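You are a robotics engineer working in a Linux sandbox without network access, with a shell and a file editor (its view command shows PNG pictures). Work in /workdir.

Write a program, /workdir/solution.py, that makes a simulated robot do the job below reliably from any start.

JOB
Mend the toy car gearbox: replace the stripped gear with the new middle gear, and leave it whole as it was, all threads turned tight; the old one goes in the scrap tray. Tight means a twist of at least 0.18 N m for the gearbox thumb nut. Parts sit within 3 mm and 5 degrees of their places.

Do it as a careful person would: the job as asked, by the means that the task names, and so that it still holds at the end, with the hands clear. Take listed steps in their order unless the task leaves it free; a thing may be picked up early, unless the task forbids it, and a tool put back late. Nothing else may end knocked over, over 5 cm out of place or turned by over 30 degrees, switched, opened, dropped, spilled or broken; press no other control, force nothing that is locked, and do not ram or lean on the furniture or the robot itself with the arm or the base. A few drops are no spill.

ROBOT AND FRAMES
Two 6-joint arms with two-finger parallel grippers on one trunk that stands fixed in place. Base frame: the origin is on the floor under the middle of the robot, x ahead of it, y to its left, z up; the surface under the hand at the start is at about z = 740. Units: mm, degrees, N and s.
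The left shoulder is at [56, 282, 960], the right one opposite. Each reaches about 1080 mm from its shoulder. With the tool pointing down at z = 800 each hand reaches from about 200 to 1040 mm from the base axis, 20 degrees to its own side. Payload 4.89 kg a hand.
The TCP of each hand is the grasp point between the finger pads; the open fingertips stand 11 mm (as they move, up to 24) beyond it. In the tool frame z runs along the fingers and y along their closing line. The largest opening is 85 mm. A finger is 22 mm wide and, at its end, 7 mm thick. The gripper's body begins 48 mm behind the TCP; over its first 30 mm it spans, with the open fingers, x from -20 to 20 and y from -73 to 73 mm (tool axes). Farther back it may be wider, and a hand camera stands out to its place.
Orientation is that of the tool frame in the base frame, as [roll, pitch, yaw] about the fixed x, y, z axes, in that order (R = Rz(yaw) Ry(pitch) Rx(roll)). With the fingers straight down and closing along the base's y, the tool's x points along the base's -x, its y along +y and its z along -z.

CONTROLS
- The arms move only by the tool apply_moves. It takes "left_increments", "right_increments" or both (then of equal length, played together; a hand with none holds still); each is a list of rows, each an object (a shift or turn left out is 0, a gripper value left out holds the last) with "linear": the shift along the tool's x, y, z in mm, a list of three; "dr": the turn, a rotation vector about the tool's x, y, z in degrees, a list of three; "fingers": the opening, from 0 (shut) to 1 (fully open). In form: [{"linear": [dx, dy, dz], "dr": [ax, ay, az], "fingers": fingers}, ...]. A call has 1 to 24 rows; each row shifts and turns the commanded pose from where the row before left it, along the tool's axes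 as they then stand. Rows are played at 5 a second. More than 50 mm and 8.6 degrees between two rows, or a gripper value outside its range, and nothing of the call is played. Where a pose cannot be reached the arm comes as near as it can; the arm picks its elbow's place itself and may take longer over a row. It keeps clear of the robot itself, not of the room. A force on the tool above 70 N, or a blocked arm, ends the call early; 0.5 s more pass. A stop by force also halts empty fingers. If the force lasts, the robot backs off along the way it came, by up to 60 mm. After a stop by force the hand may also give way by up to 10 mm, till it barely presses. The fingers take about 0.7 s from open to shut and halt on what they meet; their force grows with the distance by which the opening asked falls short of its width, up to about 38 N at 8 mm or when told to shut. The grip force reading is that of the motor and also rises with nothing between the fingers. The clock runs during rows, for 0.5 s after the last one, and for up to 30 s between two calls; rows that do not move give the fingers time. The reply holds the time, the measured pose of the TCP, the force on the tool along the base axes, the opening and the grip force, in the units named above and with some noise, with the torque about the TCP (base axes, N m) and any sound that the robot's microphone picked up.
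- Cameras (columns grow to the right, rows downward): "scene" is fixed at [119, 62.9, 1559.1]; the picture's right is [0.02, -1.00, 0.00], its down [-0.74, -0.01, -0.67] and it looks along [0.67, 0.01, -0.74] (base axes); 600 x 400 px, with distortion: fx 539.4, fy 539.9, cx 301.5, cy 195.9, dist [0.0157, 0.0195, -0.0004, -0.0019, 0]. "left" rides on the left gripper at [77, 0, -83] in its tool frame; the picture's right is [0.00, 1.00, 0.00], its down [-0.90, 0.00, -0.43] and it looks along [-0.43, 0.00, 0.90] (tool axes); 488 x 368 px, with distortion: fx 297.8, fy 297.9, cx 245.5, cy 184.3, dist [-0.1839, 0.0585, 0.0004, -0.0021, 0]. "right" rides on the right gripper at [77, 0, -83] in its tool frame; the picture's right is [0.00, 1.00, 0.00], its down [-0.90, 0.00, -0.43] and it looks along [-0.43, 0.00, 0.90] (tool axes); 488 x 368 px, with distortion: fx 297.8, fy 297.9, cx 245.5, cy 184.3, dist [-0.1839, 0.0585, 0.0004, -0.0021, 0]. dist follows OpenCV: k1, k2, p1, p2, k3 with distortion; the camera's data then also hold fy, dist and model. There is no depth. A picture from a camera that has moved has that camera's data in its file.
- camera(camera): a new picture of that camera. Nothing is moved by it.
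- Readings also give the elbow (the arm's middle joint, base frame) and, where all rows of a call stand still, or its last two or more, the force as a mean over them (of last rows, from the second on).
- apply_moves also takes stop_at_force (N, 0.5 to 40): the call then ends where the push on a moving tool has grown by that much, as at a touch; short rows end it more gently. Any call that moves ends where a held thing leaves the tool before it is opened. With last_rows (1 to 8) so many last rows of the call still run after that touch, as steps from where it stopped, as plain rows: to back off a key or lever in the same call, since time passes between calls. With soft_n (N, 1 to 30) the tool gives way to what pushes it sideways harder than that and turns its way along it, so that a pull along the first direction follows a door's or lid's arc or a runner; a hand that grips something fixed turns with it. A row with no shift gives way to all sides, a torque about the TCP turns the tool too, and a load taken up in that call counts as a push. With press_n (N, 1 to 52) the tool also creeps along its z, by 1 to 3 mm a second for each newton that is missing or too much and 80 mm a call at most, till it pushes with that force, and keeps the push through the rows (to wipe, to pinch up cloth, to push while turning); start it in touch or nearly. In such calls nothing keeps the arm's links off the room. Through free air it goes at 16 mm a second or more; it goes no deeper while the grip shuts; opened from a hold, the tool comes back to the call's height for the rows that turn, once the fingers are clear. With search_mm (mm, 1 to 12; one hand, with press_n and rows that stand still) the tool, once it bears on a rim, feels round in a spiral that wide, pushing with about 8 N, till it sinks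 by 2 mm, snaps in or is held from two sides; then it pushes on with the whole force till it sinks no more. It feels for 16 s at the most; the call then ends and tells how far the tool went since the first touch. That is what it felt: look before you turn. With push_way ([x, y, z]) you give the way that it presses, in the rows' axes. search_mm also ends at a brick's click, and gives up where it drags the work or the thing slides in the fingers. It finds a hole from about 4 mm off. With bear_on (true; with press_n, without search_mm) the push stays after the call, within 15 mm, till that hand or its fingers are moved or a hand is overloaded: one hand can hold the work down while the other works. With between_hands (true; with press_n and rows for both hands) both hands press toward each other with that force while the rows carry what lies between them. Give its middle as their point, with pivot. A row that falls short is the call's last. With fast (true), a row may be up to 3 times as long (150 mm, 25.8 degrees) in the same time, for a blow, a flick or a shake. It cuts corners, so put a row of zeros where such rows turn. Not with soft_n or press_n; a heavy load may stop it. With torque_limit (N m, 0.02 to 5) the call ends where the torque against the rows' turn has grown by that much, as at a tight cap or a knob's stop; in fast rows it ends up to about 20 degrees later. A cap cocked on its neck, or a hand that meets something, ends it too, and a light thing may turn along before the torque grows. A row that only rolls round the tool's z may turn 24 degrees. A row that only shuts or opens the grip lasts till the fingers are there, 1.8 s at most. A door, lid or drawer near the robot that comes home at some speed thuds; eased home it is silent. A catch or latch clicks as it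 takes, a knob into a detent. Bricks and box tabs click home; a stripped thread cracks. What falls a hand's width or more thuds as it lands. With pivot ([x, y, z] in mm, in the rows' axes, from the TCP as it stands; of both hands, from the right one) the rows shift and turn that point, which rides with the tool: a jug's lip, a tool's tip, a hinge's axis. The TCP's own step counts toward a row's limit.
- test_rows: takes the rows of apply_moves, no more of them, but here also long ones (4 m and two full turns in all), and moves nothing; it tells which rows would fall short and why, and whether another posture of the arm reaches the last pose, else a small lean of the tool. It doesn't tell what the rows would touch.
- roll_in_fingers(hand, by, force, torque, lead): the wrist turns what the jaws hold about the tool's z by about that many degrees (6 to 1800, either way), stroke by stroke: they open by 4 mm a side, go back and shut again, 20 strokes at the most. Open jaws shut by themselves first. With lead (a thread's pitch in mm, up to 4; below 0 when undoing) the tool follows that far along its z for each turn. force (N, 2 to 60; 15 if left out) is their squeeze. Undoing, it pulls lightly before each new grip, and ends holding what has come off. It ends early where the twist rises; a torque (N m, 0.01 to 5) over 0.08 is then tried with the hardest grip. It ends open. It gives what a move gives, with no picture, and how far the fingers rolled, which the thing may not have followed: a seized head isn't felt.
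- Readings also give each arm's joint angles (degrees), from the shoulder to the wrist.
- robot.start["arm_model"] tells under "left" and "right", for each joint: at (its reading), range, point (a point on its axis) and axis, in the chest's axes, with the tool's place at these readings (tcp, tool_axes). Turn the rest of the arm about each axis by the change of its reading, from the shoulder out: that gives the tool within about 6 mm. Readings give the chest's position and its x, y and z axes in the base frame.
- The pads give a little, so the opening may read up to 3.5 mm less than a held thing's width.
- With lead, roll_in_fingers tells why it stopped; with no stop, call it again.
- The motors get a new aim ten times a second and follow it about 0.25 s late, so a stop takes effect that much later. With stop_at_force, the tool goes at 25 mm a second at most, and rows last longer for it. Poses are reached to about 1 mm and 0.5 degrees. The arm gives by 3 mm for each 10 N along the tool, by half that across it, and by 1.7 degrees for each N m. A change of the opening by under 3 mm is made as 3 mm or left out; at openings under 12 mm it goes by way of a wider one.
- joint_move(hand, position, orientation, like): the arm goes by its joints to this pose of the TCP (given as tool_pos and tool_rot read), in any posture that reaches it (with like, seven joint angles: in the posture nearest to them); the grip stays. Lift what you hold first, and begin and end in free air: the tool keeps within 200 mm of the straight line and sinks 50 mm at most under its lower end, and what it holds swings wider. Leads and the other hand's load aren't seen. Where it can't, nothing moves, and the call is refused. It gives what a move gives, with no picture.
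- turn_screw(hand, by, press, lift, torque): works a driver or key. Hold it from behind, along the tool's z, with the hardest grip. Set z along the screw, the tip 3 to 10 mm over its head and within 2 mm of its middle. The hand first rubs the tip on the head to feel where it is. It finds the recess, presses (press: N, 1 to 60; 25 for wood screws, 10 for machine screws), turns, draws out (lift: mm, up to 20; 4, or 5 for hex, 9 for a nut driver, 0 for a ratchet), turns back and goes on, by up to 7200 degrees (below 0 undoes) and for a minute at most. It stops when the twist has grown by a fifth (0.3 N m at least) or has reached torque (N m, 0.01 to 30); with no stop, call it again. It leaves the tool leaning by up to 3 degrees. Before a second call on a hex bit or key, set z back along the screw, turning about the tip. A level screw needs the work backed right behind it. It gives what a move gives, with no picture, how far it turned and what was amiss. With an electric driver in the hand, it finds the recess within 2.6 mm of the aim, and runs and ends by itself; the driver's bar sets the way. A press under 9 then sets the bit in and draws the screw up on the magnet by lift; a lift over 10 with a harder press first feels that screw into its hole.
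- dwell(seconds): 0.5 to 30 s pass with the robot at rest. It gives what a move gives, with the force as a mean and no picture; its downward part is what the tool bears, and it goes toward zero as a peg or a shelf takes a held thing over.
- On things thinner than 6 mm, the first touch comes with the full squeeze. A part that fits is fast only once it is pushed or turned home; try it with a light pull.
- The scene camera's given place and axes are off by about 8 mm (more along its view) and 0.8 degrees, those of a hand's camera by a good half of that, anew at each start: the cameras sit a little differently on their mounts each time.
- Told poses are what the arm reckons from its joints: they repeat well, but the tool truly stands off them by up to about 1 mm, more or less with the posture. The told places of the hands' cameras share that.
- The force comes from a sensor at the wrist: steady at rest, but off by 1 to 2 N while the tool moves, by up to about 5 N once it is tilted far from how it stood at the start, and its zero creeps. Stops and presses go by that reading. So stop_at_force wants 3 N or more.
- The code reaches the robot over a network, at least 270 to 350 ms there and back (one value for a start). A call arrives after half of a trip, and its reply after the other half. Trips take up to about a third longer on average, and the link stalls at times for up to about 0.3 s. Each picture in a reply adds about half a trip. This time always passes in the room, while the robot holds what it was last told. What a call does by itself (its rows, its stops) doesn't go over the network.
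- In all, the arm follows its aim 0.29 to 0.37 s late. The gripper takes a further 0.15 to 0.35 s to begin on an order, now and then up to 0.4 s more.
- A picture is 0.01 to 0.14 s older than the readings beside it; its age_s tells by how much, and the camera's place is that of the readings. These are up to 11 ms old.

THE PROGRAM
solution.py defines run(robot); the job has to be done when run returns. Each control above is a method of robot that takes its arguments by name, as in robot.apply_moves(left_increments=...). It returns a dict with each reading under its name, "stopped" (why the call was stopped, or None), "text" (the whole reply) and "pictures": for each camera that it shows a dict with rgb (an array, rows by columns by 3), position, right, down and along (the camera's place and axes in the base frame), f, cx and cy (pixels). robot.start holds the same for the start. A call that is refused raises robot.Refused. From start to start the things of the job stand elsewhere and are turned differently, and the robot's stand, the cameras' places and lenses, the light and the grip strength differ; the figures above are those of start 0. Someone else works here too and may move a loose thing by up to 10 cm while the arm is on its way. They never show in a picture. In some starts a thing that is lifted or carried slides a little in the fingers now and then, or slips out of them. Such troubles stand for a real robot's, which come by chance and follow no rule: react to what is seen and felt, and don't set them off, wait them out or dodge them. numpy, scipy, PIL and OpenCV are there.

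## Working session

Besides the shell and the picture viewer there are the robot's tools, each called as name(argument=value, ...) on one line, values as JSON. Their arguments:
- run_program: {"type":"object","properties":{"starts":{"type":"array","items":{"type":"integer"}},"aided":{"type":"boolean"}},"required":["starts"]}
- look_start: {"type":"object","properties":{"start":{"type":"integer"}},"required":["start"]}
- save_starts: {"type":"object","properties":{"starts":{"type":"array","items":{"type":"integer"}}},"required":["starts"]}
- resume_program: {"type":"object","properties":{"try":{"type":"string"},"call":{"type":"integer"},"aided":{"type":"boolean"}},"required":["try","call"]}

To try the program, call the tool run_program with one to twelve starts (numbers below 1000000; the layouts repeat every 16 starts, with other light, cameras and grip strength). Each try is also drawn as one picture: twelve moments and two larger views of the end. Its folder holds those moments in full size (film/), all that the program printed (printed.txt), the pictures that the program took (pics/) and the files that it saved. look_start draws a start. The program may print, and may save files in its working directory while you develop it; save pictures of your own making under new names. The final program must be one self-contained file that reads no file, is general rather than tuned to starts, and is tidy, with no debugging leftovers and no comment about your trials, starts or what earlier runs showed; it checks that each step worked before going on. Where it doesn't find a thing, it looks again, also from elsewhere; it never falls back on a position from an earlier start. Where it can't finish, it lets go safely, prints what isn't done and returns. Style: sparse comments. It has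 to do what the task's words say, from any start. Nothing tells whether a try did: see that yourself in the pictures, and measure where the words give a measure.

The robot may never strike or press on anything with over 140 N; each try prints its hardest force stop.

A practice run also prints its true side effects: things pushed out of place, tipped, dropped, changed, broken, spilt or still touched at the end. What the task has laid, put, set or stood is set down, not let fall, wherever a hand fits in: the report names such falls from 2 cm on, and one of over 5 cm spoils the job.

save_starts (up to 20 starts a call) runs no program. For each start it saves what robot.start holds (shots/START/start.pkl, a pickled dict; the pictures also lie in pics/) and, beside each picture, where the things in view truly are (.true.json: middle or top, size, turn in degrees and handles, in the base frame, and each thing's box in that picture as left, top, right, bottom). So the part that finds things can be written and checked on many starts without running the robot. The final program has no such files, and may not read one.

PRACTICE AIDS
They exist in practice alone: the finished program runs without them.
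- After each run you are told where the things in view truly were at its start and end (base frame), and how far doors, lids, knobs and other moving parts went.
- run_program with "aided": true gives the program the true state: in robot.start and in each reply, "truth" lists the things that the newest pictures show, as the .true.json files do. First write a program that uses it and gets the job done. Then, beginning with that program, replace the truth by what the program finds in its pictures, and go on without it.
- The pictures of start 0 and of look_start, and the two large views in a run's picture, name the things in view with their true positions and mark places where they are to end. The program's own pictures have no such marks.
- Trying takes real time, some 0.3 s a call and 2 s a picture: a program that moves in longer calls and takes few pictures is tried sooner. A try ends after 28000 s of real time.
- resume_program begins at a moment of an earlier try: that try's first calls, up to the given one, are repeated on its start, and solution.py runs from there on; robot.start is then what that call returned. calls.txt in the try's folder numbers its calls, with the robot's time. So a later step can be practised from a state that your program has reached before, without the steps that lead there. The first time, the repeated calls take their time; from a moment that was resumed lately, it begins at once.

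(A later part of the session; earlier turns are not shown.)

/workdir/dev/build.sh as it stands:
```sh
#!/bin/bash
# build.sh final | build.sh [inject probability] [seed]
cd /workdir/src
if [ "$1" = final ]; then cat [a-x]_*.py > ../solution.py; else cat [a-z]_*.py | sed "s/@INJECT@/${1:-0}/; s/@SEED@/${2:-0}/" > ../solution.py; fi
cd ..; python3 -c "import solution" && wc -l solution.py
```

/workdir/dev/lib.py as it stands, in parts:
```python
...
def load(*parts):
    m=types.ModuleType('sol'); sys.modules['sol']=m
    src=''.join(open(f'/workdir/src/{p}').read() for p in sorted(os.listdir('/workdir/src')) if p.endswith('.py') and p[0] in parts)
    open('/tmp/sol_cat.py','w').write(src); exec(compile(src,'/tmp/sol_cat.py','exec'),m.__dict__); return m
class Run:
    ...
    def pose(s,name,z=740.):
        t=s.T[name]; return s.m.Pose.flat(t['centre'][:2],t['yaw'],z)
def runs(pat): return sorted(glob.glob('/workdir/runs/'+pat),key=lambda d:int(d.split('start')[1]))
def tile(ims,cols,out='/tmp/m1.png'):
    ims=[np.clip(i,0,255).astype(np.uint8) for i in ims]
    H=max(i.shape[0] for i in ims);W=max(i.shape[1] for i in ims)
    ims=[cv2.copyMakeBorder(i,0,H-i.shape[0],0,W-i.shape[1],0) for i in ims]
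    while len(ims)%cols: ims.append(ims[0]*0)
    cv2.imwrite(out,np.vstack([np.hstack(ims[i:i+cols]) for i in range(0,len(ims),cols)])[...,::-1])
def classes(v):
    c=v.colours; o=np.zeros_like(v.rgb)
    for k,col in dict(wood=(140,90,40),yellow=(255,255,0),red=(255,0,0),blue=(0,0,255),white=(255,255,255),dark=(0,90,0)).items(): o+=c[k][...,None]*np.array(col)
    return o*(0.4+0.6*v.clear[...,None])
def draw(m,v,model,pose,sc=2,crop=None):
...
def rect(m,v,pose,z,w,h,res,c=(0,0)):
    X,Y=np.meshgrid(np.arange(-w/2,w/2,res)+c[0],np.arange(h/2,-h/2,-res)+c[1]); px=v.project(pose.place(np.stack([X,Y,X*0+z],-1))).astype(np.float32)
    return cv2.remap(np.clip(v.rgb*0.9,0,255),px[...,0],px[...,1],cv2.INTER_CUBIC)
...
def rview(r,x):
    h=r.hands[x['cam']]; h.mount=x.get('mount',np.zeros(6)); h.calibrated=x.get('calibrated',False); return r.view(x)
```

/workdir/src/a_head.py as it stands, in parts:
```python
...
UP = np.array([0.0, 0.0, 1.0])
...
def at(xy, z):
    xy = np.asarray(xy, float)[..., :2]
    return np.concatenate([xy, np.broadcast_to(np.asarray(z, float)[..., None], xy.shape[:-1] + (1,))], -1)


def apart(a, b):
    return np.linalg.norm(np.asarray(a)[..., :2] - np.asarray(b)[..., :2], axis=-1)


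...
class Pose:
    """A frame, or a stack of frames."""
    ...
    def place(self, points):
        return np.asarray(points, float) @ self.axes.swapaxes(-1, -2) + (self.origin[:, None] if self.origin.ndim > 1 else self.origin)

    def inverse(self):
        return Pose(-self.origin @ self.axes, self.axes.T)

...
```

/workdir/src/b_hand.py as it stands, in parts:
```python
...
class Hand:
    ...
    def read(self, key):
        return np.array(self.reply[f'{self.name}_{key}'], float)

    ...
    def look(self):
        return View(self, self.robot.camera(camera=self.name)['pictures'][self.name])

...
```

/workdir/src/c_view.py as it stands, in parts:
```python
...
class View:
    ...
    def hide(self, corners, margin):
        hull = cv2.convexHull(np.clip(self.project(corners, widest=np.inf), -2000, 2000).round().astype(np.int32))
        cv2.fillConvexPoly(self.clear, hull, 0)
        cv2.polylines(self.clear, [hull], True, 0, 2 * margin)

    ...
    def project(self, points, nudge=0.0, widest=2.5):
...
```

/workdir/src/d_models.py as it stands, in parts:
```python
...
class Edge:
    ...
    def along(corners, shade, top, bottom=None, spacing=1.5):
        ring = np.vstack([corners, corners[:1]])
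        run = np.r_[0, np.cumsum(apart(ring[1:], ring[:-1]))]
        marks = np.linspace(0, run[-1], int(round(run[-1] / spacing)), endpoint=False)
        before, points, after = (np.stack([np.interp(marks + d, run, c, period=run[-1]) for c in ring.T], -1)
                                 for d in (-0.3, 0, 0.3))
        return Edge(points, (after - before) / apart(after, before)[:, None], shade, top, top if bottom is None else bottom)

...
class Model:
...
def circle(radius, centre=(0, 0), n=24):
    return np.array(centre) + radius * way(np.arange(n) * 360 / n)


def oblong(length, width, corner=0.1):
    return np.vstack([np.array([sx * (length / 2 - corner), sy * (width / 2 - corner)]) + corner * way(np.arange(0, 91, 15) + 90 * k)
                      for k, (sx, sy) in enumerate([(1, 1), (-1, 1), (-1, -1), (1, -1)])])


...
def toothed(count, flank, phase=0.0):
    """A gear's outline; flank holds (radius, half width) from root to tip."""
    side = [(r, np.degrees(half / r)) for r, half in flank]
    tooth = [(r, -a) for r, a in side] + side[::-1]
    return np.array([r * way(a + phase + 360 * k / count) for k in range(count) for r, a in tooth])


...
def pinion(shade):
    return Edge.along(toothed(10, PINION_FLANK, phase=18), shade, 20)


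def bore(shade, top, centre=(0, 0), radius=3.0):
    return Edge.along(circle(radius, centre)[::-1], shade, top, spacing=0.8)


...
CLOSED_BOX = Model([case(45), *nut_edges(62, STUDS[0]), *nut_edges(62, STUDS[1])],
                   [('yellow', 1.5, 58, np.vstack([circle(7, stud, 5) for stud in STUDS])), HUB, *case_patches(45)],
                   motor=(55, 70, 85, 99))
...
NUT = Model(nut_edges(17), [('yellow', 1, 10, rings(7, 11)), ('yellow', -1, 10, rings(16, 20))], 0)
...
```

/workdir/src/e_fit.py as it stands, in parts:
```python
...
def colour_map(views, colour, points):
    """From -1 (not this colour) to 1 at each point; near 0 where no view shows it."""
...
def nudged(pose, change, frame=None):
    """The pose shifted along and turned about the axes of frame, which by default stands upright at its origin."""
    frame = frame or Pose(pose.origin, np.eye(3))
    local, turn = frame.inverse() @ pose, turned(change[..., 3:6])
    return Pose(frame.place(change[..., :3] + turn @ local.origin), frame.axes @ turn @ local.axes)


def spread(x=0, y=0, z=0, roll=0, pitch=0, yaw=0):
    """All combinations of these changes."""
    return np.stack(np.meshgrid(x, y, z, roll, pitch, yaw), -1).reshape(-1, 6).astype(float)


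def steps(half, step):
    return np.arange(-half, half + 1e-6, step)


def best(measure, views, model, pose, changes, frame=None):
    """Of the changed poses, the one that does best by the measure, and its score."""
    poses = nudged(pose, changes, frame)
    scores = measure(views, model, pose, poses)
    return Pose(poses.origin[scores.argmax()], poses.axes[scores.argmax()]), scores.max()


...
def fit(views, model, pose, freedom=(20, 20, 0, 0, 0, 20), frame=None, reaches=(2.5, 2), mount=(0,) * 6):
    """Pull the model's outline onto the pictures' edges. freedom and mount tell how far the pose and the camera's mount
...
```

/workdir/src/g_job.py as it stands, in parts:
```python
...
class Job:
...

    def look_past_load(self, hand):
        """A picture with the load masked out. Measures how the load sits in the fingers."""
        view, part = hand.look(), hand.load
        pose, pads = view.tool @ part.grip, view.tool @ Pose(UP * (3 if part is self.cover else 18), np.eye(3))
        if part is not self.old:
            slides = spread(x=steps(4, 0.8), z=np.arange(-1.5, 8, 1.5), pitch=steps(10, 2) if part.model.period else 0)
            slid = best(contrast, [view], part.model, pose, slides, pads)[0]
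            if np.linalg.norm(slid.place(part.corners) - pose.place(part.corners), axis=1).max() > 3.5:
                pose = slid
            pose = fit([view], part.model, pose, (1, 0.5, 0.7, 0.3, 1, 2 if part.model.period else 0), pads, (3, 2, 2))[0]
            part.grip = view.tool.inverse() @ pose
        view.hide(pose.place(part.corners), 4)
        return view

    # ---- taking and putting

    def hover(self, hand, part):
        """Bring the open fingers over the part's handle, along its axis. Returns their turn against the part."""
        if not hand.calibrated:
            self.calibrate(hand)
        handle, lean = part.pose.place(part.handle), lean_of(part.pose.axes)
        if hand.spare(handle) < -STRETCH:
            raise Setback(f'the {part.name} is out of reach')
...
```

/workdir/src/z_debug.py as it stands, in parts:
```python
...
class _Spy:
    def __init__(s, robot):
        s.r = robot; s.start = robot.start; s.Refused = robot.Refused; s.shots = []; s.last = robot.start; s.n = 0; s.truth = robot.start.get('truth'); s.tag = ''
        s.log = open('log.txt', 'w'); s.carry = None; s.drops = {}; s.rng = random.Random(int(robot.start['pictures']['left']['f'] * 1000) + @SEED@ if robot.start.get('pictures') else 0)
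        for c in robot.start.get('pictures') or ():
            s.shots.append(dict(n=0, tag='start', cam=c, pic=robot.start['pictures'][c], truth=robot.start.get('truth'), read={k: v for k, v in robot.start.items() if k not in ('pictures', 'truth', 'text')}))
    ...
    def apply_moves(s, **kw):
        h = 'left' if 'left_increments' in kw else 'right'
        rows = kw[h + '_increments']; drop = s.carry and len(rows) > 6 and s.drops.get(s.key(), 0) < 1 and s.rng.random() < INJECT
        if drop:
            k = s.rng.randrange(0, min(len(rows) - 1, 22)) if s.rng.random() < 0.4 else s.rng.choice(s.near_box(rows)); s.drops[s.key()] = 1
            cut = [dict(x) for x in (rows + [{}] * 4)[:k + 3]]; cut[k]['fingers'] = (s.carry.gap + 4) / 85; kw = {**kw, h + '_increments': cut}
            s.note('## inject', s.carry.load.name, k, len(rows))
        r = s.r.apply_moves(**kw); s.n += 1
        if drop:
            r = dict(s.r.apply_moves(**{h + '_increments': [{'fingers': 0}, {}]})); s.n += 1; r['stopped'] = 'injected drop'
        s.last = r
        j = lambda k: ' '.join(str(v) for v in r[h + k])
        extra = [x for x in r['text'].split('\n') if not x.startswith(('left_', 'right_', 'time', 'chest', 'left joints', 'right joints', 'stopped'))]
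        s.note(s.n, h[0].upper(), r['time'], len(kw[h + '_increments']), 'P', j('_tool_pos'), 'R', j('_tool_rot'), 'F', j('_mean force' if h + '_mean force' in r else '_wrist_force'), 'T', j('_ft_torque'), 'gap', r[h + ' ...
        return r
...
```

```bash
cd /workdir && cat > /tmp/v9.py <<'E'
import sys,time; sys.path.insert(0,'/workdir/dev')
from lib import *
m=load(*'abcdefg')
ims=[]
for d in runs('023_*'):
    r=Run(m,d)
    for x in r.shots:
        if x.get('held')=='drive gear' and x['tag'].startswith('put_in'):
            v=rview(r,x); g=m.Pose(*x['grip']); pose=v.tool@g
            t=[t for t in x['truth'] if t['name']=='drive gear'][0]
            print(d[-8:],x['n'],pose.place([0,0,14]).round(1),t['centre'],t['tilt'])
            o=draw(m,v,m.DRIVE_GEAR,pose,3,520)
            ims.append(o); break
tile(ims,3)
E
python3 /tmp/v9.py
```

```text
3_start0 205 [782.8 -34.9 816.7] [783.0, -35.0, 817.0] 0
3_start3 234 [769.2  56.4 817.2] [769.0, 56.0, 817.0] 0
3_start5 213 [831.  -73.5 817.8] [831.0, -74.0, 818.0] 0
3_start9 204 [610.9  74.2 816.9] [611.0, 74.0, 817.0] 0
_start11 204 [ 615.7 -255.   816.7] [615.0, -255.0, 817.0] 0
_start12 224 [607.9 -79.2 816.9] [608.0, -79.0, 817.0] 0
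```

View /tmp/m1.png

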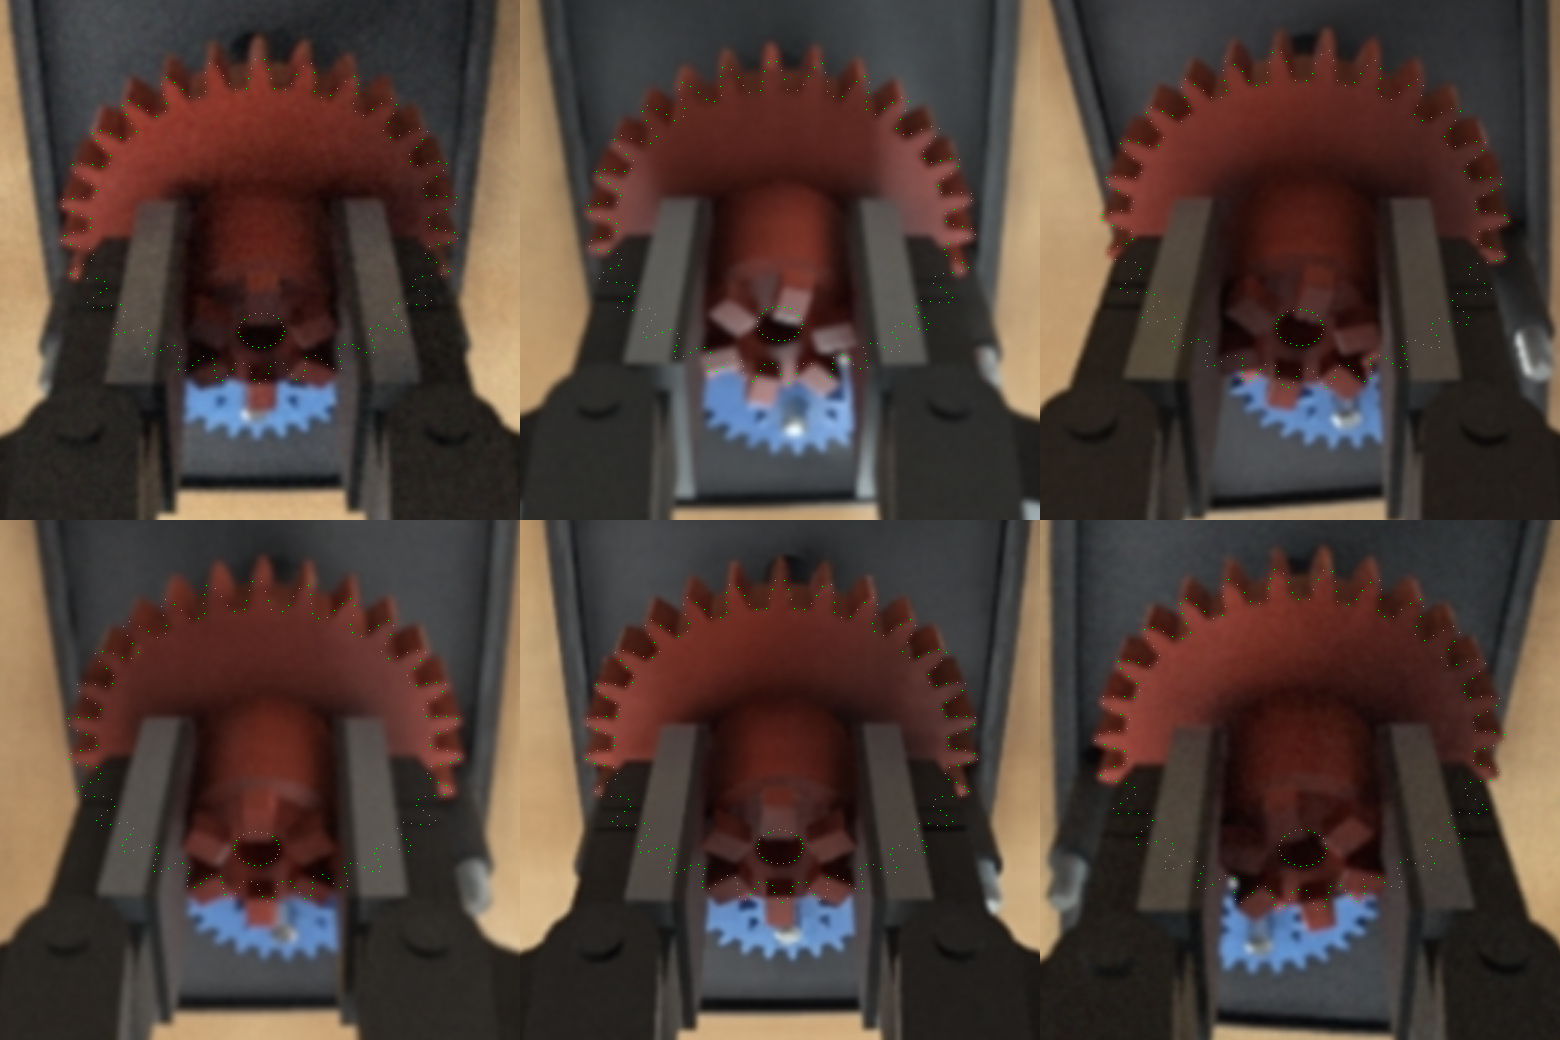

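```bash
cd /workdir && cat > /tmp/v10.py <<'E'
import sys,time; sys.path.insert(0,'/workdir/dev')
from lib import *
m=load(*'abcdefg')
rng=np.random.default_rng(0)
E=m.Edge; W=m.toothed(28,m.WHEEL_FLANK)
def variants(name):
    if name=='drive gear':
        c='red'; rest=[m.bore(c,28)]; M=m.DRIVE_GEAR
    elif name=='new gear':
        c='white'; rest=[m.pinion(c),m.bore(c,20)]; M=m.NEW_GEAR
    elif name=='cover': return dict(cur=m.COVER)
    else: return dict(cur=m.NUT,both=m.Model(m.NUT.edges+[E.along(m.circle(12.3),'yellow',17,0)],[],0))
    return dict(cur=M,sil=m.Model([E.along(W,c,8,0)]+rest,[],M.period),both=m.Model([E.along(W,c,8,0),E.along(W,c,8)]+rest,[],M.period))
def measure(v,model,pose,name,corners):
    pads=v.tool@m.Pose(m.UP*(3 if name=='cover' else 18),np.eye(3))
    slides=m.spread(x=m.steps(4,0.8),z=np.arange(-1.5,8,1.5),pitch=m.steps(10,2) if model.period else 0)
    slid=m.best(m.contrast,[v],model,pose,slides,pads)[0]
    j=np.linalg.norm(slid.place(corners)-pose.place(corners),axis=1).max()>3.5
    if j: pose=slid
    return m.fit([v],model,pose,(1,0.5,0.7,0.3,1,2 if model.period else 0),pads,(3,2,2))[0],j
res={}
for d in runs('023_*')+runs('022_*')+runs('021_*')+runs('020_*'):
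    r=Run(m,d); done=set()
    for x in r.shots:
        name=x.get('held')
        if not name or name=='stripped gear' or name in done or not x['tag'].startswith(('put_in','install','screw')): continue
        done.add(name)
        v=rview(r,x); pose=v.tool@m.Pose(*x['grip'])
        corners=m.at(m.oblong(178,104,4) if name=='cover' else m.circle(13 if 'nut' in name else 30),0)
        pads=v.tool@m.Pose(m.UP*(3 if name=='cover' else 18),np.eye(3))
        for k,M in variants(name).items():
            for t in range(4):
                ch=np.zeros(6) if t==0 else np.array([rng.uniform(-3,3),0,-rng.uniform(0,4),0,0 if 'nut' in name else rng.uniform(-4,4),0])
                q,j=measure(v,M,m.nudged(pose,ch,pads),name,corners)
                res.setdefault((name,k,t>0),[]).append((m.apart(q.origin,pose.origin),q.origin[2]-pose.origin[2],q.tilt,j))
for k,a in sorted(res.items()):
    a=np.array(a); print(k,len(a),'xy',np.percentile(a[:,0],[50,90,100]).round(1),'z',np.percentile(a[:,1],[0,50,100]).round(1),'tilt',np.percentile(a[:,2],[50,90,100]).round(1),'jumps',int(a[:,3].sum()))
E
python3 /tmp/v10.py
```

```text
('cover', 'cur', False) 25 xy [0.4 0.7 2.4] z [-3.5 -0.   0.4] tilt [0.3 0.5 2.7] jumps 1
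('cover', 'cur', True) 75 xy [0.6 0.9 2.8] z [-3.6  0.   0.7] tilt [0.4 0.9 3.1] jumps 59
('drive gear', 'both', False) 25 xy [0.3 0.7 0.8] z [-0.3  0.2  1.6] tilt [0.4 3.9 4.6] jumps 5
('drive gear', 'both', True) 75 xy [0.6 1.2 2.5] z [-0.8  1.4  3.4] tilt [1.5 3.4 4.1] jumps 36
('drive gear', 'cur', False) 25 xy [0.2 0.6 3.3] z [-4.4  0.1  1.5] tilt [0.4 3.6 4.5] jumps 4
('drive gear', 'cur', True) 75 xy [0.7 1.8 4.2] z [-4.4  1.5  3.6] tilt [1.6 3.3 5.7] jumps 36
('drive gear', 'sil', False) 25 xy [0.3 0.6 0.8] z [-0.3  0.1  0.2] tilt [0.3 0.6 0.8] jumps 0
('drive gear', 'sil', True) 75 xy [0.6 1.5 3.4] z [-1.4  1.2  3.4] tilt [1.6 3.4 4.6] jumps 30
('new gear', 'both', False) 25 xy [0.3 0.7 0.8] z [-0.3  0.2  1.9] tilt [0.4 0.6 3.4] jumps 1
('new gear', 'both', True) 75 xy [0.5 1.3 2.9] z [-0.8  0.8  4. ] tilt [0.5 1.6 4. ] jumps 38
('new gear', 'cur', False) 25 xy [0.3 0.6 0.8] z [-0.2  0.2  1.9] tilt [0.4 0.6 3.7] jumps 1
('new gear', 'cur', True) 75 xy [0.6 1.5 4. ] z [-1.5  1.   2.9] tilt [0.7 2.3 4.8] jumps 34
('new gear', 'sil', False) 25 xy [0.3 0.6 0.7] z [-0.2  0.1  2. ] tilt [0.4 0.5 5.5] jumps 1
('new gear', 'sil', True) 75 xy [0.7 1.6 2.8] z [-0.7  0.8  3. ] tilt [0.9 2.  4. ] jumps 30
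('thumb nut', 'both', False) 24 xy [4.1 4.5 4.7] z [-4.4 -3.1 -2.9] tilt [0.3 0.5 0.6] jumps 24
('thumb nut', 'both', True) 72 xy [4.3 5.8 7. ] z [-7.2 -3.6  3.4] tilt [0.3 0.5 0.6] jumps 67
('thumb nut', 'cur', False) 24 xy [0.3 0.4 0.6] z [-0.1  0.1  0.3] tilt [0.3 0.5 0.6] jumps 0
('thumb nut', 'cur', True) 72 xy [0.9 2.  3.8] z [-0.2  1.3  5. ] tilt [0.3 0.5 0.6] jumps 16
```

```bash
cd /workdir && cat > /tmp/v11.py <<'E'
import sys,time; sys.path.insert(0,'/workdir/dev')
from lib import *
m=load(*'abcdefg')
rng=np.random.default_rng(0)
MOD={'drive gear':m.DRIVE_GEAR,'new gear':m.NEW_GEAR,'cover':m.COVER,'thumb nut':m.NUT}
def A(v,M,p,pads,name):
    if name=='cover': return m.fit([v],M,p,(1,0.5,2,0.3,5,2),pads,(12,8,5,3,2))
    return m.fit([v],M,p,(.4,0.4,1.5,0.2,0.3,2 if M.period else 0),pads,(3,2,2))
def B(v,M,p,pads,name):
    slides=m.spread(z=np.arange(0,8,1.),pitch=m.steps(12,1.5) if name=='cover' else 0)
    p=m.best(m.contrast,[v],M,p,slides,pads)[0]
    return m.fit([v],M,p,(.5,0.5,1,0.2,1 if name=='cover' else .3,2 if M.period else 0),pads,(3,2,2))
res={}
for d in runs('023_*')+runs('022_*')+runs('021_*')+runs('020_*'):
    r=Run(m,d); done=set()
    for x in r.shots:
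        name=x.get('held')
        if not name or name=='stripped gear' or name in done or not x['tag'].startswith(('put_in','install','screw')): continue
        done.add(name)
        v=rview(r,x); pose=v.tool@m.Pose(*x['grip'])
        pads=v.tool@m.Pose(m.UP*(3 if name=='cover' else 18),np.eye(3))
        for k,f in (('A',A),('B',B)):
            for t in range(4):
                ch=np.zeros(6) if t==0 else np.array([0,0,-rng.uniform(1,6),0,rng.uniform(-8,8) if name=='cover' else 0,0])
                q,s=f(v,MOD[name],m.nudged(pose,ch,pads),pads,name)
                res.setdefault((name,k,t>0),[]).append((m.apart(q.origin,pose.origin),q.origin[2]-pose.origin[2],q.tilt,s))
for k,a in sorted(res.items()):
    a=np.array(a); print(k,len(a),'xy',np.percentile(a[:,0],[50,90,100]).round(1),'z',np.percentile(a[:,1],[0,50,100]).round(1),'tilt',np.percentile(a[:,2],[50,90,100]).round(1),'share',np.percentile(a[:,3],[0,50]).round(2))
E
python3 /tmp/v11.py
```

```text
('cover', 'A', False) 25 xy [0.4 0.7 2.8] z [-3.5 -0.   0.4] tilt [0.3 0.6 3. ] share [0.48 0.6 ]
('cover', 'A', True) 75 xy [0.4 0.7 2.9] z [-3.5 -0.   0.5] tilt [0.3 0.6 3.2] share [0.44 0.59]
('cover', 'B', False) 25 xy [0.4 0.6 2.5] z [-3.3 -0.   0.6] tilt [0.2 0.6 2.5] share [0.47 0.63]
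('cover', 'B', True) 75 xy [0.4 0.7 2.8] z [-3.5  0.   0.6] tilt [0.3 0.6 3. ] share [0.28 0.56]
('drive gear', 'A', False) 25 xy [0.1 0.2 0.3] z [-0.8  0.3  0.9] tilt [0.3 0.6 0.7] share [0.2  0.39]
('drive gear', 'A', True) 75 xy [0.2 0.3 0.3] z [-0.6  1.5  7. ] tilt [0.4 0.6 0.7] share [0.03 0.28]
('drive gear', 'B', False) 25 xy [0.2 0.3 0.4] z [-0.9  0.2  0.6] tilt [0.3 0.6 0.7] share [0.2  0.39]
('drive gear', 'B', True) 75 xy [0.2 0.3 0.3] z [-0.9  0.3  1.2] tilt [0.4 0.6 0.7] share [0.2  0.39]
('new gear', 'A', False) 25 xy [0.1 0.4 0.5] z [-0.5  0.5  1. ] tilt [0.4 0.5 0.5] share [0.45 0.81]
('new gear', 'A', True) 75 xy [0.2 0.3 0.5] z [-0.1  1.   6.8] tilt [0.4 0.5 0.5] share [0.03 0.77]
('new gear', 'B', False) 25 xy [0.2 0.5 0.6] z [-0.7  0.4  0.8] tilt [0.4 0.5 0.5] share [0.44 0.81]
('new gear', 'B', True) 75 xy [0.1 0.4 0.5] z [-0.6  0.5  1.2] tilt [0.4 0.5 0.5] share [0.41 0.81]
('thumb nut', 'A', False) 24 xy [0.1 0.1 0.2] z [-0.3  0.4  1. ] tilt [0.3 0.5 0.6] share [0.15 0.44]
('thumb nut', 'A', True) 72 xy [0.1 0.2 0.3] z [0.2 1.5 6.1] tilt [0.3 0.5 0.6] share [0.   0.27]
('thumb nut', 'B', False) 24 xy [0.1 0.2 0.2] z [-0.6  0.3  0.7] tilt [0.3 0.5 0.6] share [0.18 0.43]
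('thumb nut', 'B', True) 72 xy [0.1 0.2 0.3] z [-0.4  0.4  1.1] tilt [0.3 0.5 0.6] share [0.15 0.45]
```

```bash
cd /workdir && python3 - <<'E'
p='src/g_job.py'; s=open(p).read()
a=s.index("    def look_past_load"); b=s.index("    # ---- taking and putting")
s=s[:a]+'''    def look_past_load(self, hand):
        """A picture with the load masked out. Measures how far the load has slid down, and the cover also tipped."""
        view, part = hand.look(), hand.load
        tips = part is self.cover
        pads = view.tool @ Pose(UP * (3 if tips else 18), np.eye(3))
        slides = spread(z=np.arange(-2.0, 8), pitch=steps(12, 1.5) if tips else 0)
        pose = best(contrast, [view], part.model, view.tool @ part.grip, slides, pads)[0]
        freedom = 0.5, 0.5, 1, 0.2, 1 if tips else 0.2, 2 if part.model.period else 0
        pose = fit([view], part.model, pose, freedom, pads, (3, 2, 2))[0]
        part.grip = view.tool.inverse() @ pose
        view.hide(pose.place(part.corners), 4)
        return view

'''+s[b:]
open(p,'w').write(s)
p='src/z_debug.py'; s=open(p).read()
s=s.replace("int(robot.start['pictures']['left']['f'] * 1000) + @SEED@","int(np.sum(robot.start['pictures']['left']['rgb'], dtype=np.int64)) + @SEED@")
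s=s.replace("drop = s.carry and len(rows) > 6 and","drop = s.carry and len(rows) > 4 and")
open(p,'w').write(s)
E
dev/build.sh 0.35 2
```

```text
1409 solution.py
```

run_program(starts=[0,1,2,3,4,5,6,7,8,10,13,15], aided=true)

```text
start 0: the program ran to its end; ended at 1319 s after 508 calls; force stops 0; side effects: none; picture: runs/024_start0/film.png
truly, at the start (base frame, mm): gearbox base middle [814.0, 2.0, 766.0], turned -131.0 degrees; middle gear middle [865.0, 165.0, 750.0], turned -5.0 degrees; drive gear middle [781.0, -36.0, 782.0], turned -131.0 degrees; gearbox cover middle [814.0, 2.0, 793.0], turned -131.0 degrees; gearbox thumb nut middle [784.0, 28.0, 793.0], turned -131.0 degrees; gearbox thumb nut middle [844.0, -25.0, 793.0], turned -131.0 degrees; scrap tray inside top [622.0, 128.0, 744.0], turned -15.0 degrees; scrap tray middle [622.0, 128.0, 751.0], turned -15.0 degrees; gearbox leaflet middle [899.0, -187.0, 873.0], turned -130.0 degrees
truly, at the end (base frame, mm): gearbox base middle [829.0, 7.0, 766.0], turned -129.0 degrees; drive gear middle [796.0, -33.0, 782.0], turned -142.0 degrees; gearbox cover middle [829.0, 7.0, 793.0], turned -129.0 degrees; gearbox thumb nut middle [797.0, 31.0, 793.0], turned -8.0 degrees; gearbox thumb nut middle [859.0, -19.0, 793.0], turned 133.0 degrees; stripped gear middle [622.0, 128.0, 754.0], turned -123.0 degrees; scrap tray inside top [622.0, 128.0, 744.0], turned -15.0 degrees
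the thumb nut slipped out of the fingers; trying again
the cover slipped out of the fingers; trying again
the drive gear slipped out of the fingers; trying again
the stripped gear slipped out of the fingers; trying again
the drive gear slipped out of the fingers; trying again
the cover slipped out of the fingers; trying again
the thumb nut slipped out of the fingers; trying again

start 1: the program ran to its end; ended at 891 s after 357 calls; force stops 0; side effects: none; picture: runs/024_start1/film.png
truly, at the start (base frame, mm): gearbox base middle [631.0, -186.0, 766.0], turned -113.0 degrees; middle gear middle [707.0, 95.0, 750.0], turned 117.0 degrees; drive gear middle [612.0, -233.0, 782.0], turned -113.0 degrees; gearbox cover middle [631.0, -186.0, 793.0], turned -113.0 degrees; gearbox thumb nut middle [594.0, -171.0, 793.0], turned -113.0 degrees; gearbox thumb nut middle [668.0, -202.0, 793.0], turned -113.0 degrees; scrap tray inside top [389.0, -134.0, 744.0], turned -135.0 degrees; scrap tray middle [389.0, -134.0, 751.0], turned -135.0 degrees; gearbox leaflet middle [861.0, -337.0, 873.0], turned -123.0 degrees; circuit breaker middle [880.0, 75.0, 777.0], turned -135.0 degrees; circuit breaker middle [911.0, 115.0, 777.0], turned -135.0 degrees
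truly, at the end (base frame, mm): gearbox base middle [635.0, -179.0, 766.0], turned -111.0 degrees; middle gear middle [631.0, -191.0, 768.0], turned 107.0 degrees; drive gear middle [617.0, -227.0, 782.0], turned -98.0 degrees; gearbox cover middle [635.0, -179.0, 793.0], turned -111.0 degrees; gearbox thumb nut middle [597.0, -166.0, 793.0], turned -59.0 degrees; gearbox thumb nut middle [672.0, -195.0, 793.0], turned 7.0 degrees; stripped gear middle [389.0, -134.0, 754.0], turned -93.0 degrees; scrap tray inside top [389.0, -134.0, 744.0], turned -135.0 degrees
the cover slipped out of the fingers; trying again
the thumb nut slipped out of the fingers; trying again

start 2: the program ran to its end; ended at 1140 s after 430 calls; force stops 0; side effects: none; picture: runs/024_start2/film.png
truly, at the start (base frame, mm): gearbox base middle [671.0, 39.0, 766.0], turned -177.0 degrees; middle gear middle [748.0, -174.0, 750.0], turned 84.0 degrees; drive gear middle [621.0, 36.0, 782.0], turned -177.0 degrees; gearbox cover middle [671.0, 39.0, 793.0], turned -177.0 degrees; gearbox thumb nut middle [668.0, 79.0, 793.0], turned -177.0 degrees; gearbox thumb nut middle [673.0, -1.0, 793.0], turned -177.0 degrees; scrap tray inside top [424.0, -99.0, 744.0], turned -135.0 degrees; gearbox leaflet middle [876.0, -321.0, 873.0], turned -145.0 degrees; circuit breaker middle [916.0, 110.0, 777.0], turned -135.0 degrees; circuit breaker middle [946.0, 150.0, 777.0], turned -135.0 degrees; scrap tray middle [424.0, -99.0, 751.0], turned -135.0 degrees
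truly, at the end (base frame, mm): gearbox base middle [677.0, 40.0, 766.0], turned -177.0 degrees; drive gear middle [626.0, 38.0, 782.0], turned -175.0 degrees; gearbox cover middle [677.0, 40.0, 793.0], turned -176.0 degrees; gearbox thumb nut middle [673.0, 80.0, 793.0], turned -113.0 degrees; gearbox thumb nut middle [678.0, 0.0, 793.0], turned -69.0 degrees; stripped gear middle [424.0, -98.0, 754.0], turned 162.0 degrees; scrap tray inside top [424.0, -99.0, 744.0], turned -135.0 degrees
the new gear slipped out of the fingers; trying again
the drive gear slipped out of the fingers; trying again
the cover slipped out of the fingers; trying again
the thumb nut slipped out of the fingers; trying again
the fingers did not get hold of the thumb nut; trying again

start 3: the program ran to its end; ended at 681 s after 277 calls; force stops 0; side effects: none; picture: runs/024_start3/film.png
truly, at the start (base frame, mm): gearbox base middle [736.0, 18.0, 766.0], turned 44.0 degrees; middle gear middle [807.0, -141.0, 750.0], turned -28.0 degrees; drive gear middle [773.0, 54.0, 782.0], turned 44.0 degrees; gearbox cover middle [736.0, 18.0, 793.0], turned 44.0 degrees; gearbox thumb nut middle [765.0, -10.0, 793.0], turned 44.0 degrees; gearbox thumb nut middle [709.0, 48.0, 793.0], turned 44.0 degrees; scrap tray inside top [930.0, 120.0, 744.0], turned 90.0 degrees; earth leakage switch middle [610.0, -420.0, 777.0], turned 90.0 degrees; scrap tray middle [930.0, 120.0, 751.0], turned 90.0 degrees; circuit breaker middle [730.0, -375.0, 777.0], turned 90.0 degrees; gearbox leaflet middle [461.0, -48.0, 873.0], turned 97.0 degrees; circuit breaker middle [737.0, -425.0, 777.0], turned 90.0 degrees; blank module middle [612.0, -490.0, 773.0], turned 90.0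 degrees; circuit breaker middle [732.0, -475.0, 777.0], turned 90.0 degrees; main switch middle [615.0, -560.0, 777.0], turned 90.0 degrees
truly, at the end (base frame, mm): gearbox base middle [736.0, 16.0, 766.0], turned 56.0 degrees; first gear middle [723.0, -5.0, 758.0], turned 56.0 degrees; middle gear middle [807.0, -141.0, 750.0], turned -28.0 degrees; drive gear middle [708.0, 164.0, 754.0], turned 49.0 degrees; gearbox cover middle [723.0, -243.0, 786.0], turned -11.0 degrees; gearbox thumb nut middle [812.0, 156.0, 748.0], turned -144.0 degrees; gearbox thumb nut middle [668.0, 92.0, 748.0], turned 168.0 degrees; stripped gear middle [778.0, 29.0, 756.0], turned -16.0 degrees; scrap tray inside top [930.0, 120.0, 744.0], turned 90.0 degrees; fuse box leaflet middle [411.0, -795.0, 873.0], turned 90.0 degrees; blank module middle [612.0, -490.0, 773.0], turned 90.0 degrees; main switch middle [615.0, -560.0, 777.0], turned 90.0 degrees; earth leakage switch middle [610.0, -420.0, 777.0], turned 90.0 degrees
the stripped gear slipped out of the fingers; trying again
the fingers did not get hold of the stripped gear; trying again
the fingers did not get hold of the stripped gear; trying again
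the fingers did not get hold of the stripped gear; trying again
the fingers did not get hold of the stripped gear; trying again
the fingers did not get hold of the stripped gear; trying again
the fingers did not get hold of the stripped gear; trying again
the fingers did not get hold of the stripped gear; trying again
the fingers did not get hold of the stripped gear; trying again
Stopped: too many setbacks. Not done: put the stripped gear in the scrap tray; fit the new gear; fit the drive gear; fit the cover; screw the thumb nut tight; screw the thumb nut tight.

start 4: the program ran to its end; ended at 873 s after 334 calls; force stops 0; side effects: none; picture: runs/024_start4/film.png
truly, at the start (base frame, mm): gearbox base middle [623.0, -90.0, 766.0], turned 170.0 degrees; middle gear middle [783.0, 35.0, 750.0], turned 103.0 degrees; drive gear middle [573.0, -81.0, 782.0], turned 170.0 degrees; gearbox cover middle [623.0, -90.0, 793.0], turned 170.0 degrees; gearbox thumb nut middle [629.0, -50.0, 793.0], turned 170.0 degrees; gearbox thumb nut middle [615.0, -129.0, 793.0], turned 170.0 degrees; scrap tray inside top [389.0, -64.0, 744.0], turned -135.0 degrees; gearbox leaflet middle [819.0, -237.0, 873.0], turned -134.0 degrees; scrap tray middle [389.0, -64.0, 751.0], turned -135.0 degrees
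truly, at the end (base frame, mm): gearbox base middle [628.0, -90.0, 766.0], turned 170.0 degrees; middle gear middle [615.0, -88.0, 768.0], turned 54.0 degrees; drive gear middle [577.0, -81.0, 782.0], turned 174.0 degrees; gearbox cover middle [628.0, -90.0, 793.0], turned 170.0 degrees; gearbox thumb nut middle [634.0, -51.0, 793.0], turned -117.0 degrees; gearbox thumb nut middle [620.0, -129.0, 793.0], turned -73.0 degrees; stripped gear middle [389.0, -64.0, 754.0], turned 162.0 degrees; scrap tray inside top [388.0, -64.0, 744.0], turned -135.0 degrees
the thumb nut slipped out of the fingers; trying again
the stripped gear slipped out of the fingers; trying again

start 5: the program ran to its end; ended at 1028 s after 392 calls; force stops 0; side effects: none; picture: runs/024_start5/film.png
truly, at the start (base frame, mm): gearbox base middle [829.0, -23.0, 766.0], turned -85.0 degrees; middle gear middle [870.0, 186.0, 750.0], turned 147.0 degrees; drive gear middle [833.0, -74.0, 782.0], turned -85.0 degrees; gearbox cover middle [829.0, -23.0, 793.0], turned -85.0 degrees; gearbox thumb nut middle [789.0, -27.0, 793.0], turned -85.0 degrees; gearbox thumb nut middle [869.0, -21.0, 793.0], turned -85.0 degrees; scrap tray inside top [620.0, -170.0, 744.0], turned -90.0 degrees; scrap tray middle [620.0, -170.0, 751.0], turned -90.0 degrees; circuit breaker middle [820.0, 325.0, 777.0], turned -90.0 degrees; circuit breaker middle [813.0, 375.0, 777.0], turned -90.0 degrees; circuit breaker middle [818.0, 425.0, 777.0], turned -90.0 degrees
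truly, at the end (base frame, mm): gearbox base middle [826.0, -19.0, 766.0], turned -85.0 degrees; first gear middle [824.0, 6.0, 758.0], turned -85.0 degrees; middle gear middle [827.0, -32.0, 768.0], turned 94.0 degrees; drive gear middle [830.0, -70.0, 782.0], turned -49.0 degrees; gearbox cover middle [826.0, -19.0, 793.0], turned -86.0 degrees; gearbox thumb nut middle [786.0, -23.0, 793.0], turned 71.0 degrees; gearbox thumb nut middle [866.0, -17.0, 793.0], turned 61.0 degrees; stripped gear middle [649.0, -151.0, 754.0], turned -95.0 degrees; scrap tray inside top [620.0, -170.0, 744.0], turned -90.0 degrees
the thumb nut slipped out of the fingers; trying again
the thumb nut slipped out of the fingers; trying again
the cover slipped out of the fingers; trying again
the stripped gear slipped out of the fingers; trying again
the cover slipped out of the fingers; trying again

start 6: the program ran to its end; ended at 915 s after 355 calls; force stops 0; side effects: none; picture: runs/024_start6/film.png
truly, at the start (base frame, mm): gearbox base middle [696.0, -126.0, 766.0], turned -104.0 degrees; middle gear middle [690.0, 135.0, 750.0], turned 168.0 degrees; drive gear middle [684.0, -176.0, 782.0], turned -104.0 degrees; gearbox cover middle [696.0, -126.0, 793.0], turned -104.0 degrees; gearbox thumb nut middle [657.0, -118.0, 793.0], turned -104.0 degrees; gearbox thumb nut middle [734.0, -137.0, 793.0], turned -104.0 degrees; scrap tray inside top [495.0, -28.0, 744.0], turned -135.0 degrees; scrap tray middle [495.0, -28.0, 751.0], turned -135.0 degrees; gearbox leaflet middle [930.0, -219.0, 873.0], turned -139.0 degrees
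truly, at the end (base frame, mm): gearbox base middle [698.0, -121.0, 766.0], turned -102.0 degrees; middle gear middle [696.0, -134.0, 768.0], turned -140.0 degrees; drive gear middle [688.0, -171.0, 782.0], turned -115.0 degrees; gearbox cover middle [699.0, -121.0, 793.0], turned -102.0 degrees; gearbox thumb nut middle [659.0, -114.0, 793.0], turned 8.0 degrees; gearbox thumb nut middle [737.0, -130.0, 793.0], turned -30.0 degrees; stripped gear middle [494.0, -28.0, 754.0], turned -87.0 degrees; scrap tray inside top [495.0, -28.0, 744.0], turned -135.0 degrees
the thumb nut slipped out of the fingers; trying again
the thumb nut slipped out of the fingers; trying again

start 7: the program ran to its end; ended at 949 s after 376 calls; force stops 0; side effects: none; picture: runs/024_start7/film.png
truly, at the start (base frame, mm): gearbox base middle [678.0, -59.0, 766.0], turned -163.0 degrees; middle gear middle [599.0, 88.0, 750.0], turned 171.0 degrees; drive gear middle [629.0, -74.0, 782.0], turned -163.0 degrees; gearbox cover middle [678.0, -59.0, 793.0], turned -163.0 degrees; gearbox thumb nut middle [665.0, -21.0, 793.0], turned -163.0 degrees; gearbox thumb nut middle [689.0, -97.0, 793.0], turned -163.0 degrees; scrap tray inside top [460.0, 7.0, 744.0], turned -135.0 degrees; scrap tray middle [460.0, 7.0, 751.0], turned -135.0 degrees; gearbox leaflet middle [881.0, -176.0, 873.0], turned -138.0 degrees
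truly, at the end (base frame, mm): gearbox base middle [683.0, -69.0, 766.0], turned -160.0 degrees; middle gear middle [671.0, -74.0, 768.0], turned 161.0 degrees; drive gear middle [636.0, -87.0, 782.0], turned -159.0 degrees; gearbox cover middle [684.0, -69.0, 793.0], turned -160.0 degrees; gearbox thumb nut middle [628.0, -6.0, 752.0], turned 66.0 degrees; gearbox thumb nut middle [696.0, -107.0, 793.0], turned -47.0 degrees; stripped gear middle [459.0, 7.0, 754.0], turned -153.0 degrees; scrap tray inside top [460.0, 7.0, 744.0], turned -135.0 degrees
the drive gear slipped out of the fingers; trying again
the thumb nut slipped out of the fingers; trying again
the fingers did not get hold of the thumb nut; trying again
the fingers did not get hold of the thumb nut; trying again
the fingers did not get hold of the thumb nut; trying again
the fingers did not get hold of the thumb nut; trying again
the fingers did not get hold of the thumb nut; trying again
the fingers did not get hold of the thumb nut; trying again
the fingers did not get hold of the thumb nut; trying again
the fingers did not get hold of the thumb nut; trying again
Stopped: too many setbacks. Not done: screw the thumb nut tight.

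start 8: the program ran to its end; ended at 75 s after 33 calls; force stops 0; side effects: none; picture: runs/024_start8/film.png
truly, at the start (base frame, mm): gearbox base middle [555.0, -163.0, 766.0], turned -103.0 degrees; middle gear middle [685.0, 18.0, 750.0], turned 151.0 degrees; drive gear middle [544.0, -212.0, 782.0], turned -103.0 degrees; gearbox cover middle [555.0, -163.0, 793.0], turned -103.0 degrees; gearbox thumb nut middle [516.0, -155.0, 793.0], turned -103.0 degrees; gearbox thumb nut middle [594.0, -173.0, 793.0], turned -103.0 degrees; scrap tray inside top [389.0, -64.0, 744.0], turned -135.0 degrees; gearbox leaflet middle [866.0, -203.0, 873.0], turned -129.0 degrees; scrap tray middle [389.0, -64.0, 751.0], turned -135.0 degrees
truly, at the end (base frame, mm): gearbox base middle [555.0, -163.0, 766.0], turned -103.0 degrees; middle gear middle [685.0, 18.0, 750.0], turned 151.0 degrees; drive gear middle [544.0, -212.0, 782.0], turned -103.0 degrees; gearbox cover middle [555.0, -163.0, 793.0], turned -103.0 degrees; gearbox thumb nut middle [516.0, -155.0, 793.0], turned -103.0 degrees; gearbox thumb nut middle [594.0, -173.0, 793.0], turned -103.0 degrees; scrap tray inside top [389.0, -64.0, 744.0], turned -135.0 degrees
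Stopped: found no gearbox. Not done: find the parts; take off the thumb nut; take off the thumb nut; take off the cover; take off the drive gear; put the stripped gear in the scrap tray; fit the new gear; fit the drive gear; fit the cover; screw the thumb nut tight; screw the thumb nut tight.

start 10: the program ran to its end; ended at 1284 s after 507 calls; force stops 0; side effects: none; picture: runs/024_start10/film.png
truly, at the start (base frame, mm): gearbox base middle [731.0, -7.0, 766.0], turned 150.0 degrees; middle gear middle [811.0, 130.0, 750.0], turned 176.0 degrees; drive gear middle [686.0, 19.0, 782.0], turned 150.0 degrees; gearbox cover middle [731.0, -7.0, 793.0], turned 150.0 degrees; gearbox thumb nut middle [750.0, 28.0, 793.0], turned 150.0 degrees; gearbox thumb nut middle [710.0, -41.0, 793.0], turned 150.0 degrees; scrap tray inside top [495.0, -28.0, 744.0], turned -135.0 degrees; gearbox leaflet middle [957.0, -199.0, 873.0], turned -153.0 degrees; scrap tray middle [495.0, -28.0, 751.0], turned -135.0 degrees
truly, at the end (base frame, mm): gearbox base middle [713.0, -271.0, 766.0], turned -167.0 degrees; first gear middle [737.0, -265.0, 758.0], turned -165.0 degrees; middle gear middle [700.0, -274.0, 768.0], turned 51.0 degrees; drive gear middle [663.0, -282.0, 782.0], turned -77.0 degrees; gearbox cover middle [713.0, -270.0, 793.0], turned -167.0 degrees; gearbox thumb nut middle [721.0, -310.0, 799.0], turned 97.0 degrees; gearbox thumb nut middle [724.0, -335.0, 748.0], turned 14.0 degrees; stripped gear middle [496.0, -31.0, 754.0], turned -179.0 degrees; scrap tray inside top [496.0, -32.0, 744.0], turned -138.0 degrees
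the cover slipped out of the fingers; trying again
the stripped gear slipped out of the fingers; trying again
the stripped gear slipped out of the fingers; trying again
the right arm was stopped on its way; trying again
the cover has tilted in the fingers; trying again
the thumb nut slipped out of the fingers; trying again
the thumb nut slipped out of the fingers; trying again
the fingers did not get hold of the thumb nut; trying again
the thumb nut does not lie level; trying again
Stopped: no room to turn the thumb nut. Not done: screw the thumb nut tight; screw the thumb nut tight.

start 13: the program ran to its end; ended at 1085 s after 433 calls; force stops 0; side effects: none; picture: runs/024_start13/film.png
truly, at the start (base frame, mm): gearbox base middle [606.0, -71.0, 766.0], turned -155.0 degrees; middle gear middle [710.0, -178.0, 750.0], turned 125.0 degrees; drive gear middle [560.0, -93.0, 782.0], turned -155.0 degrees; gearbox cover middle [606.0, -71.0, 793.0], turned -155.0 degrees; gearbox thumb nut middle [588.0, -35.0, 793.0], turned -155.0 degrees; gearbox thumb nut middle [622.0, -108.0, 793.0], turned -155.0 degrees; scrap tray inside top [389.0, -134.0, 744.0], turned -135.0 degrees
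truly, at the end (base frame, mm): gearbox base middle [609.0, -65.0, 766.0], turned -154.0 degrees; middle gear middle [597.0, -70.0, 768.0], turned -116.0 degrees; drive gear middle [563.0, -87.0, 782.0], turned -140.0 degrees; gearbox cover middle [610.0, -64.0, 793.0], turned -154.0 degrees; gearbox thumb nut middle [591.0, -29.0, 793.0], turned -9.0 degrees; gearbox thumb nut middle [626.0, -101.0, 793.0], turned 17.0 degrees; stripped gear middle [389.0, -134.0, 754.0], turned -147.0 degrees; scrap tray inside top [389.0, -134.0, 744.0], turned -135.0 degrees
the thumb nut slipped out of the fingers; trying again
the thumb nut slipped out of the fingers; trying again
the drive gear slipped out of the fingers; trying again
the new gear slipped out of the fingers; trying again
the drive gear slipped out of the fingers; trying again
the thumb nut slipped out of the fingers; trying again

start 15: the program ran to its end; ended at 1098 s after 443 calls; force stops 0; side effects: none; picture: runs/024_start15/film.png
truly, at the start (base frame, mm): gearbox base middle [567.0, -25.0, 766.0], turned -174.0 degrees; middle gear middle [517.0, -207.0, 750.0], turned -9.0 degrees; drive gear middle [517.0, -30.0, 782.0], turned -174.0 degrees; gearbox cover middle [567.0, -25.0, 793.0], turned -174.0 degrees; gearbox thumb nut middle [562.0, 15.0, 793.0], turned -174.0 degrees; gearbox thumb nut middle [571.0, -64.0, 793.0], turned -174.0 degrees; scrap tray inside top [354.0, -170.0, 744.0], turned -135.0 degrees; gearbox leaflet middle [794.0, -368.0, 873.0], turned -117.0 degrees; scrap tray middle [354.0, -170.0, 751.0], turned -135.0 degrees; circuit breaker middle [845.0, 39.0, 777.0], turned -135.0 degrees
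truly, at the end (base frame, mm): gearbox base middle [572.0, -23.0, 766.0], turned -173.0 degrees; middle gear middle [559.0, -25.0, 768.0], turned 7.0 degrees; drive gear middle [522.0, -30.0, 782.0], turned -174.0 degrees; gearbox cover middle [572.0, -23.0, 793.0], turned -173.0 degrees; gearbox thumb nut middle [566.0, 16.0, 793.0], turned 94.0 degrees; gearbox thumb nut middle [576.0, -63.0, 793.0], turned -57.0 degrees; stripped gear middle [354.0, -170.0, 754.0], turned 176.0 degrees; scrap tray inside top [354.0, -170.0, 744.0], turned -135.0 degrees
the thumb nut slipped out of the fingers; trying again
the drive gear slipped out of the fingers; trying again
the drive gear does not lie level; trying again
the drive gear does not lie level; trying again
the drive gear does not lie level; trying again
the drive gear does not lie level; trying again
```

```bash
cd /workdir && grep -E "search" runs/024_start8/log.txt; for d in runs/024_start*; do echo -n "${d##*start}: "; grep -E "search" $d/log.txt | head -5 | awk '{printf "%s %s  ", $2, $NF}'; grep -m1 "fit CLOSED" $d/log.txt | awk '{print $NF}'; echo; done | grep .; cat > /tmp/v12.py <<'E'
import sys,time; sys.path.insert(0,'/workdir/dev')
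from lib import *
m=load(*'abcdefg')
r=Run(m,'/workdir/runs/024_start8'); box=r.pose('gearbox base'); ims=[]
V=[r.view(x) for x in r.shots if x['cam']!='scene']
for v in V[:8]:
    px=v.project(box.place([[0,0,45]]))[0]
    if not(0<px[0]<488 and 0<px[1]<368): continue
    a=rect(m,v,box,52,260,180,0.7); w=v.rgb; v.rgb=classes(v); b=rect(m,v,box,52,260,180,0.7); v.rgb=w
    ims.append(np.vstack([a,b]))
for c,wt,h,p in m.CLOSED_BOX.patches: print(c,wt,m.colour_map(V[:8],c,box.place(m.at(p,h))).mean().round(2))
tile(ims,5)
E
python3 /tmp/v12.py
```

```text
    search CLOSED_BOX -> (554.0 -164.0 740.0 y-100.0 t0.0) score 0.31
    search LONE_GEAR -> (682.0 20.0 740.0 y0.0 t0.0) score 0.75
    search TRAY -> (390.0 -64.0 740.0 y45.0 t0.0) score 0.79
    search CLOSED_BOX -> (558.0 -164.0 740.0 y-100.0 t0.0) score 0.34
    search LONE_GEAR -> (686.0 20.0 740.0 y0.0 t0.0) score 0.76
    search TRAY -> (394.0 -64.0 740.0 y45.0 t0.0) score 0.80
0: CLOSED_BOX 0.65  LONE_GEAR 0.92  TRAY 0.91  LEAFLET 0.66  CLOSED_BOX 0.87  0.78
1: CLOSED_BOX 0.56  LONE_GEAR 0.90  TRAY 0.89  LEAFLET 0.76  CLOSED_BOX 0.67  0.71
10: CLOSED_BOX 0.59  LONE_GEAR 0.70  TRAY 0.78  LEAFLET 0.65  CLOSED_BOX 0.90  0.74
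13: CLOSED_BOX 0.59  LONE_GEAR 0.81  TRAY 0.81  LEAFLET 0.77  CLOSED_BOX 0.81  0.76
15: CLOSED_BOX 0.65  LONE_GEAR 0.89  TRAY 0.89  LEAFLET 0.73  CLOSED_BOX 0.72  0.79
2: CLOSED_BOX 0.57  LONE_GEAR 0.89  TRAY 0.88  LEAFLET 0.71  CLOSED_BOX 0.88  0.78
3: CLOSED_BOX 0.62  LONE_GEAR 0.89  TRAY 0.82  LEAFLET 0.46  CLOSED_BOX 0.85  0.78
4: CLOSED_BOX 0.57  LONE_GEAR 0.83  TRAY 0.84  LEAFLET 0.77  CLOSED_BOX 0.84  0.79
5: CLOSED_BOX 0.52  LONE_GEAR 0.79  TRAY 0.90  LEAFLET 0.75  CLOSED_BOX 0.88  0.73
6: CLOSED_BOX 0.43  LONE_GEAR 0.76  TRAY 0.80  LEAFLET 0.69  CLOSED_BOX 0.88  0.70
7: CLOSED_BOX 0.56  LONE_GEAR 0.81  TRAY 0.80  LEAFLET 0.76  CLOSED_BOX 0.84  0.77
8: CLOSED_BOX 0.31  LONE_GEAR 0.75  TRAY 0.79  CLOSED_BOX 0.34  LONE_GEAR 0.76  
yellow 1.5 0.46
red 1 0.19
dark 1 0.52
dark -1 -0.23
```

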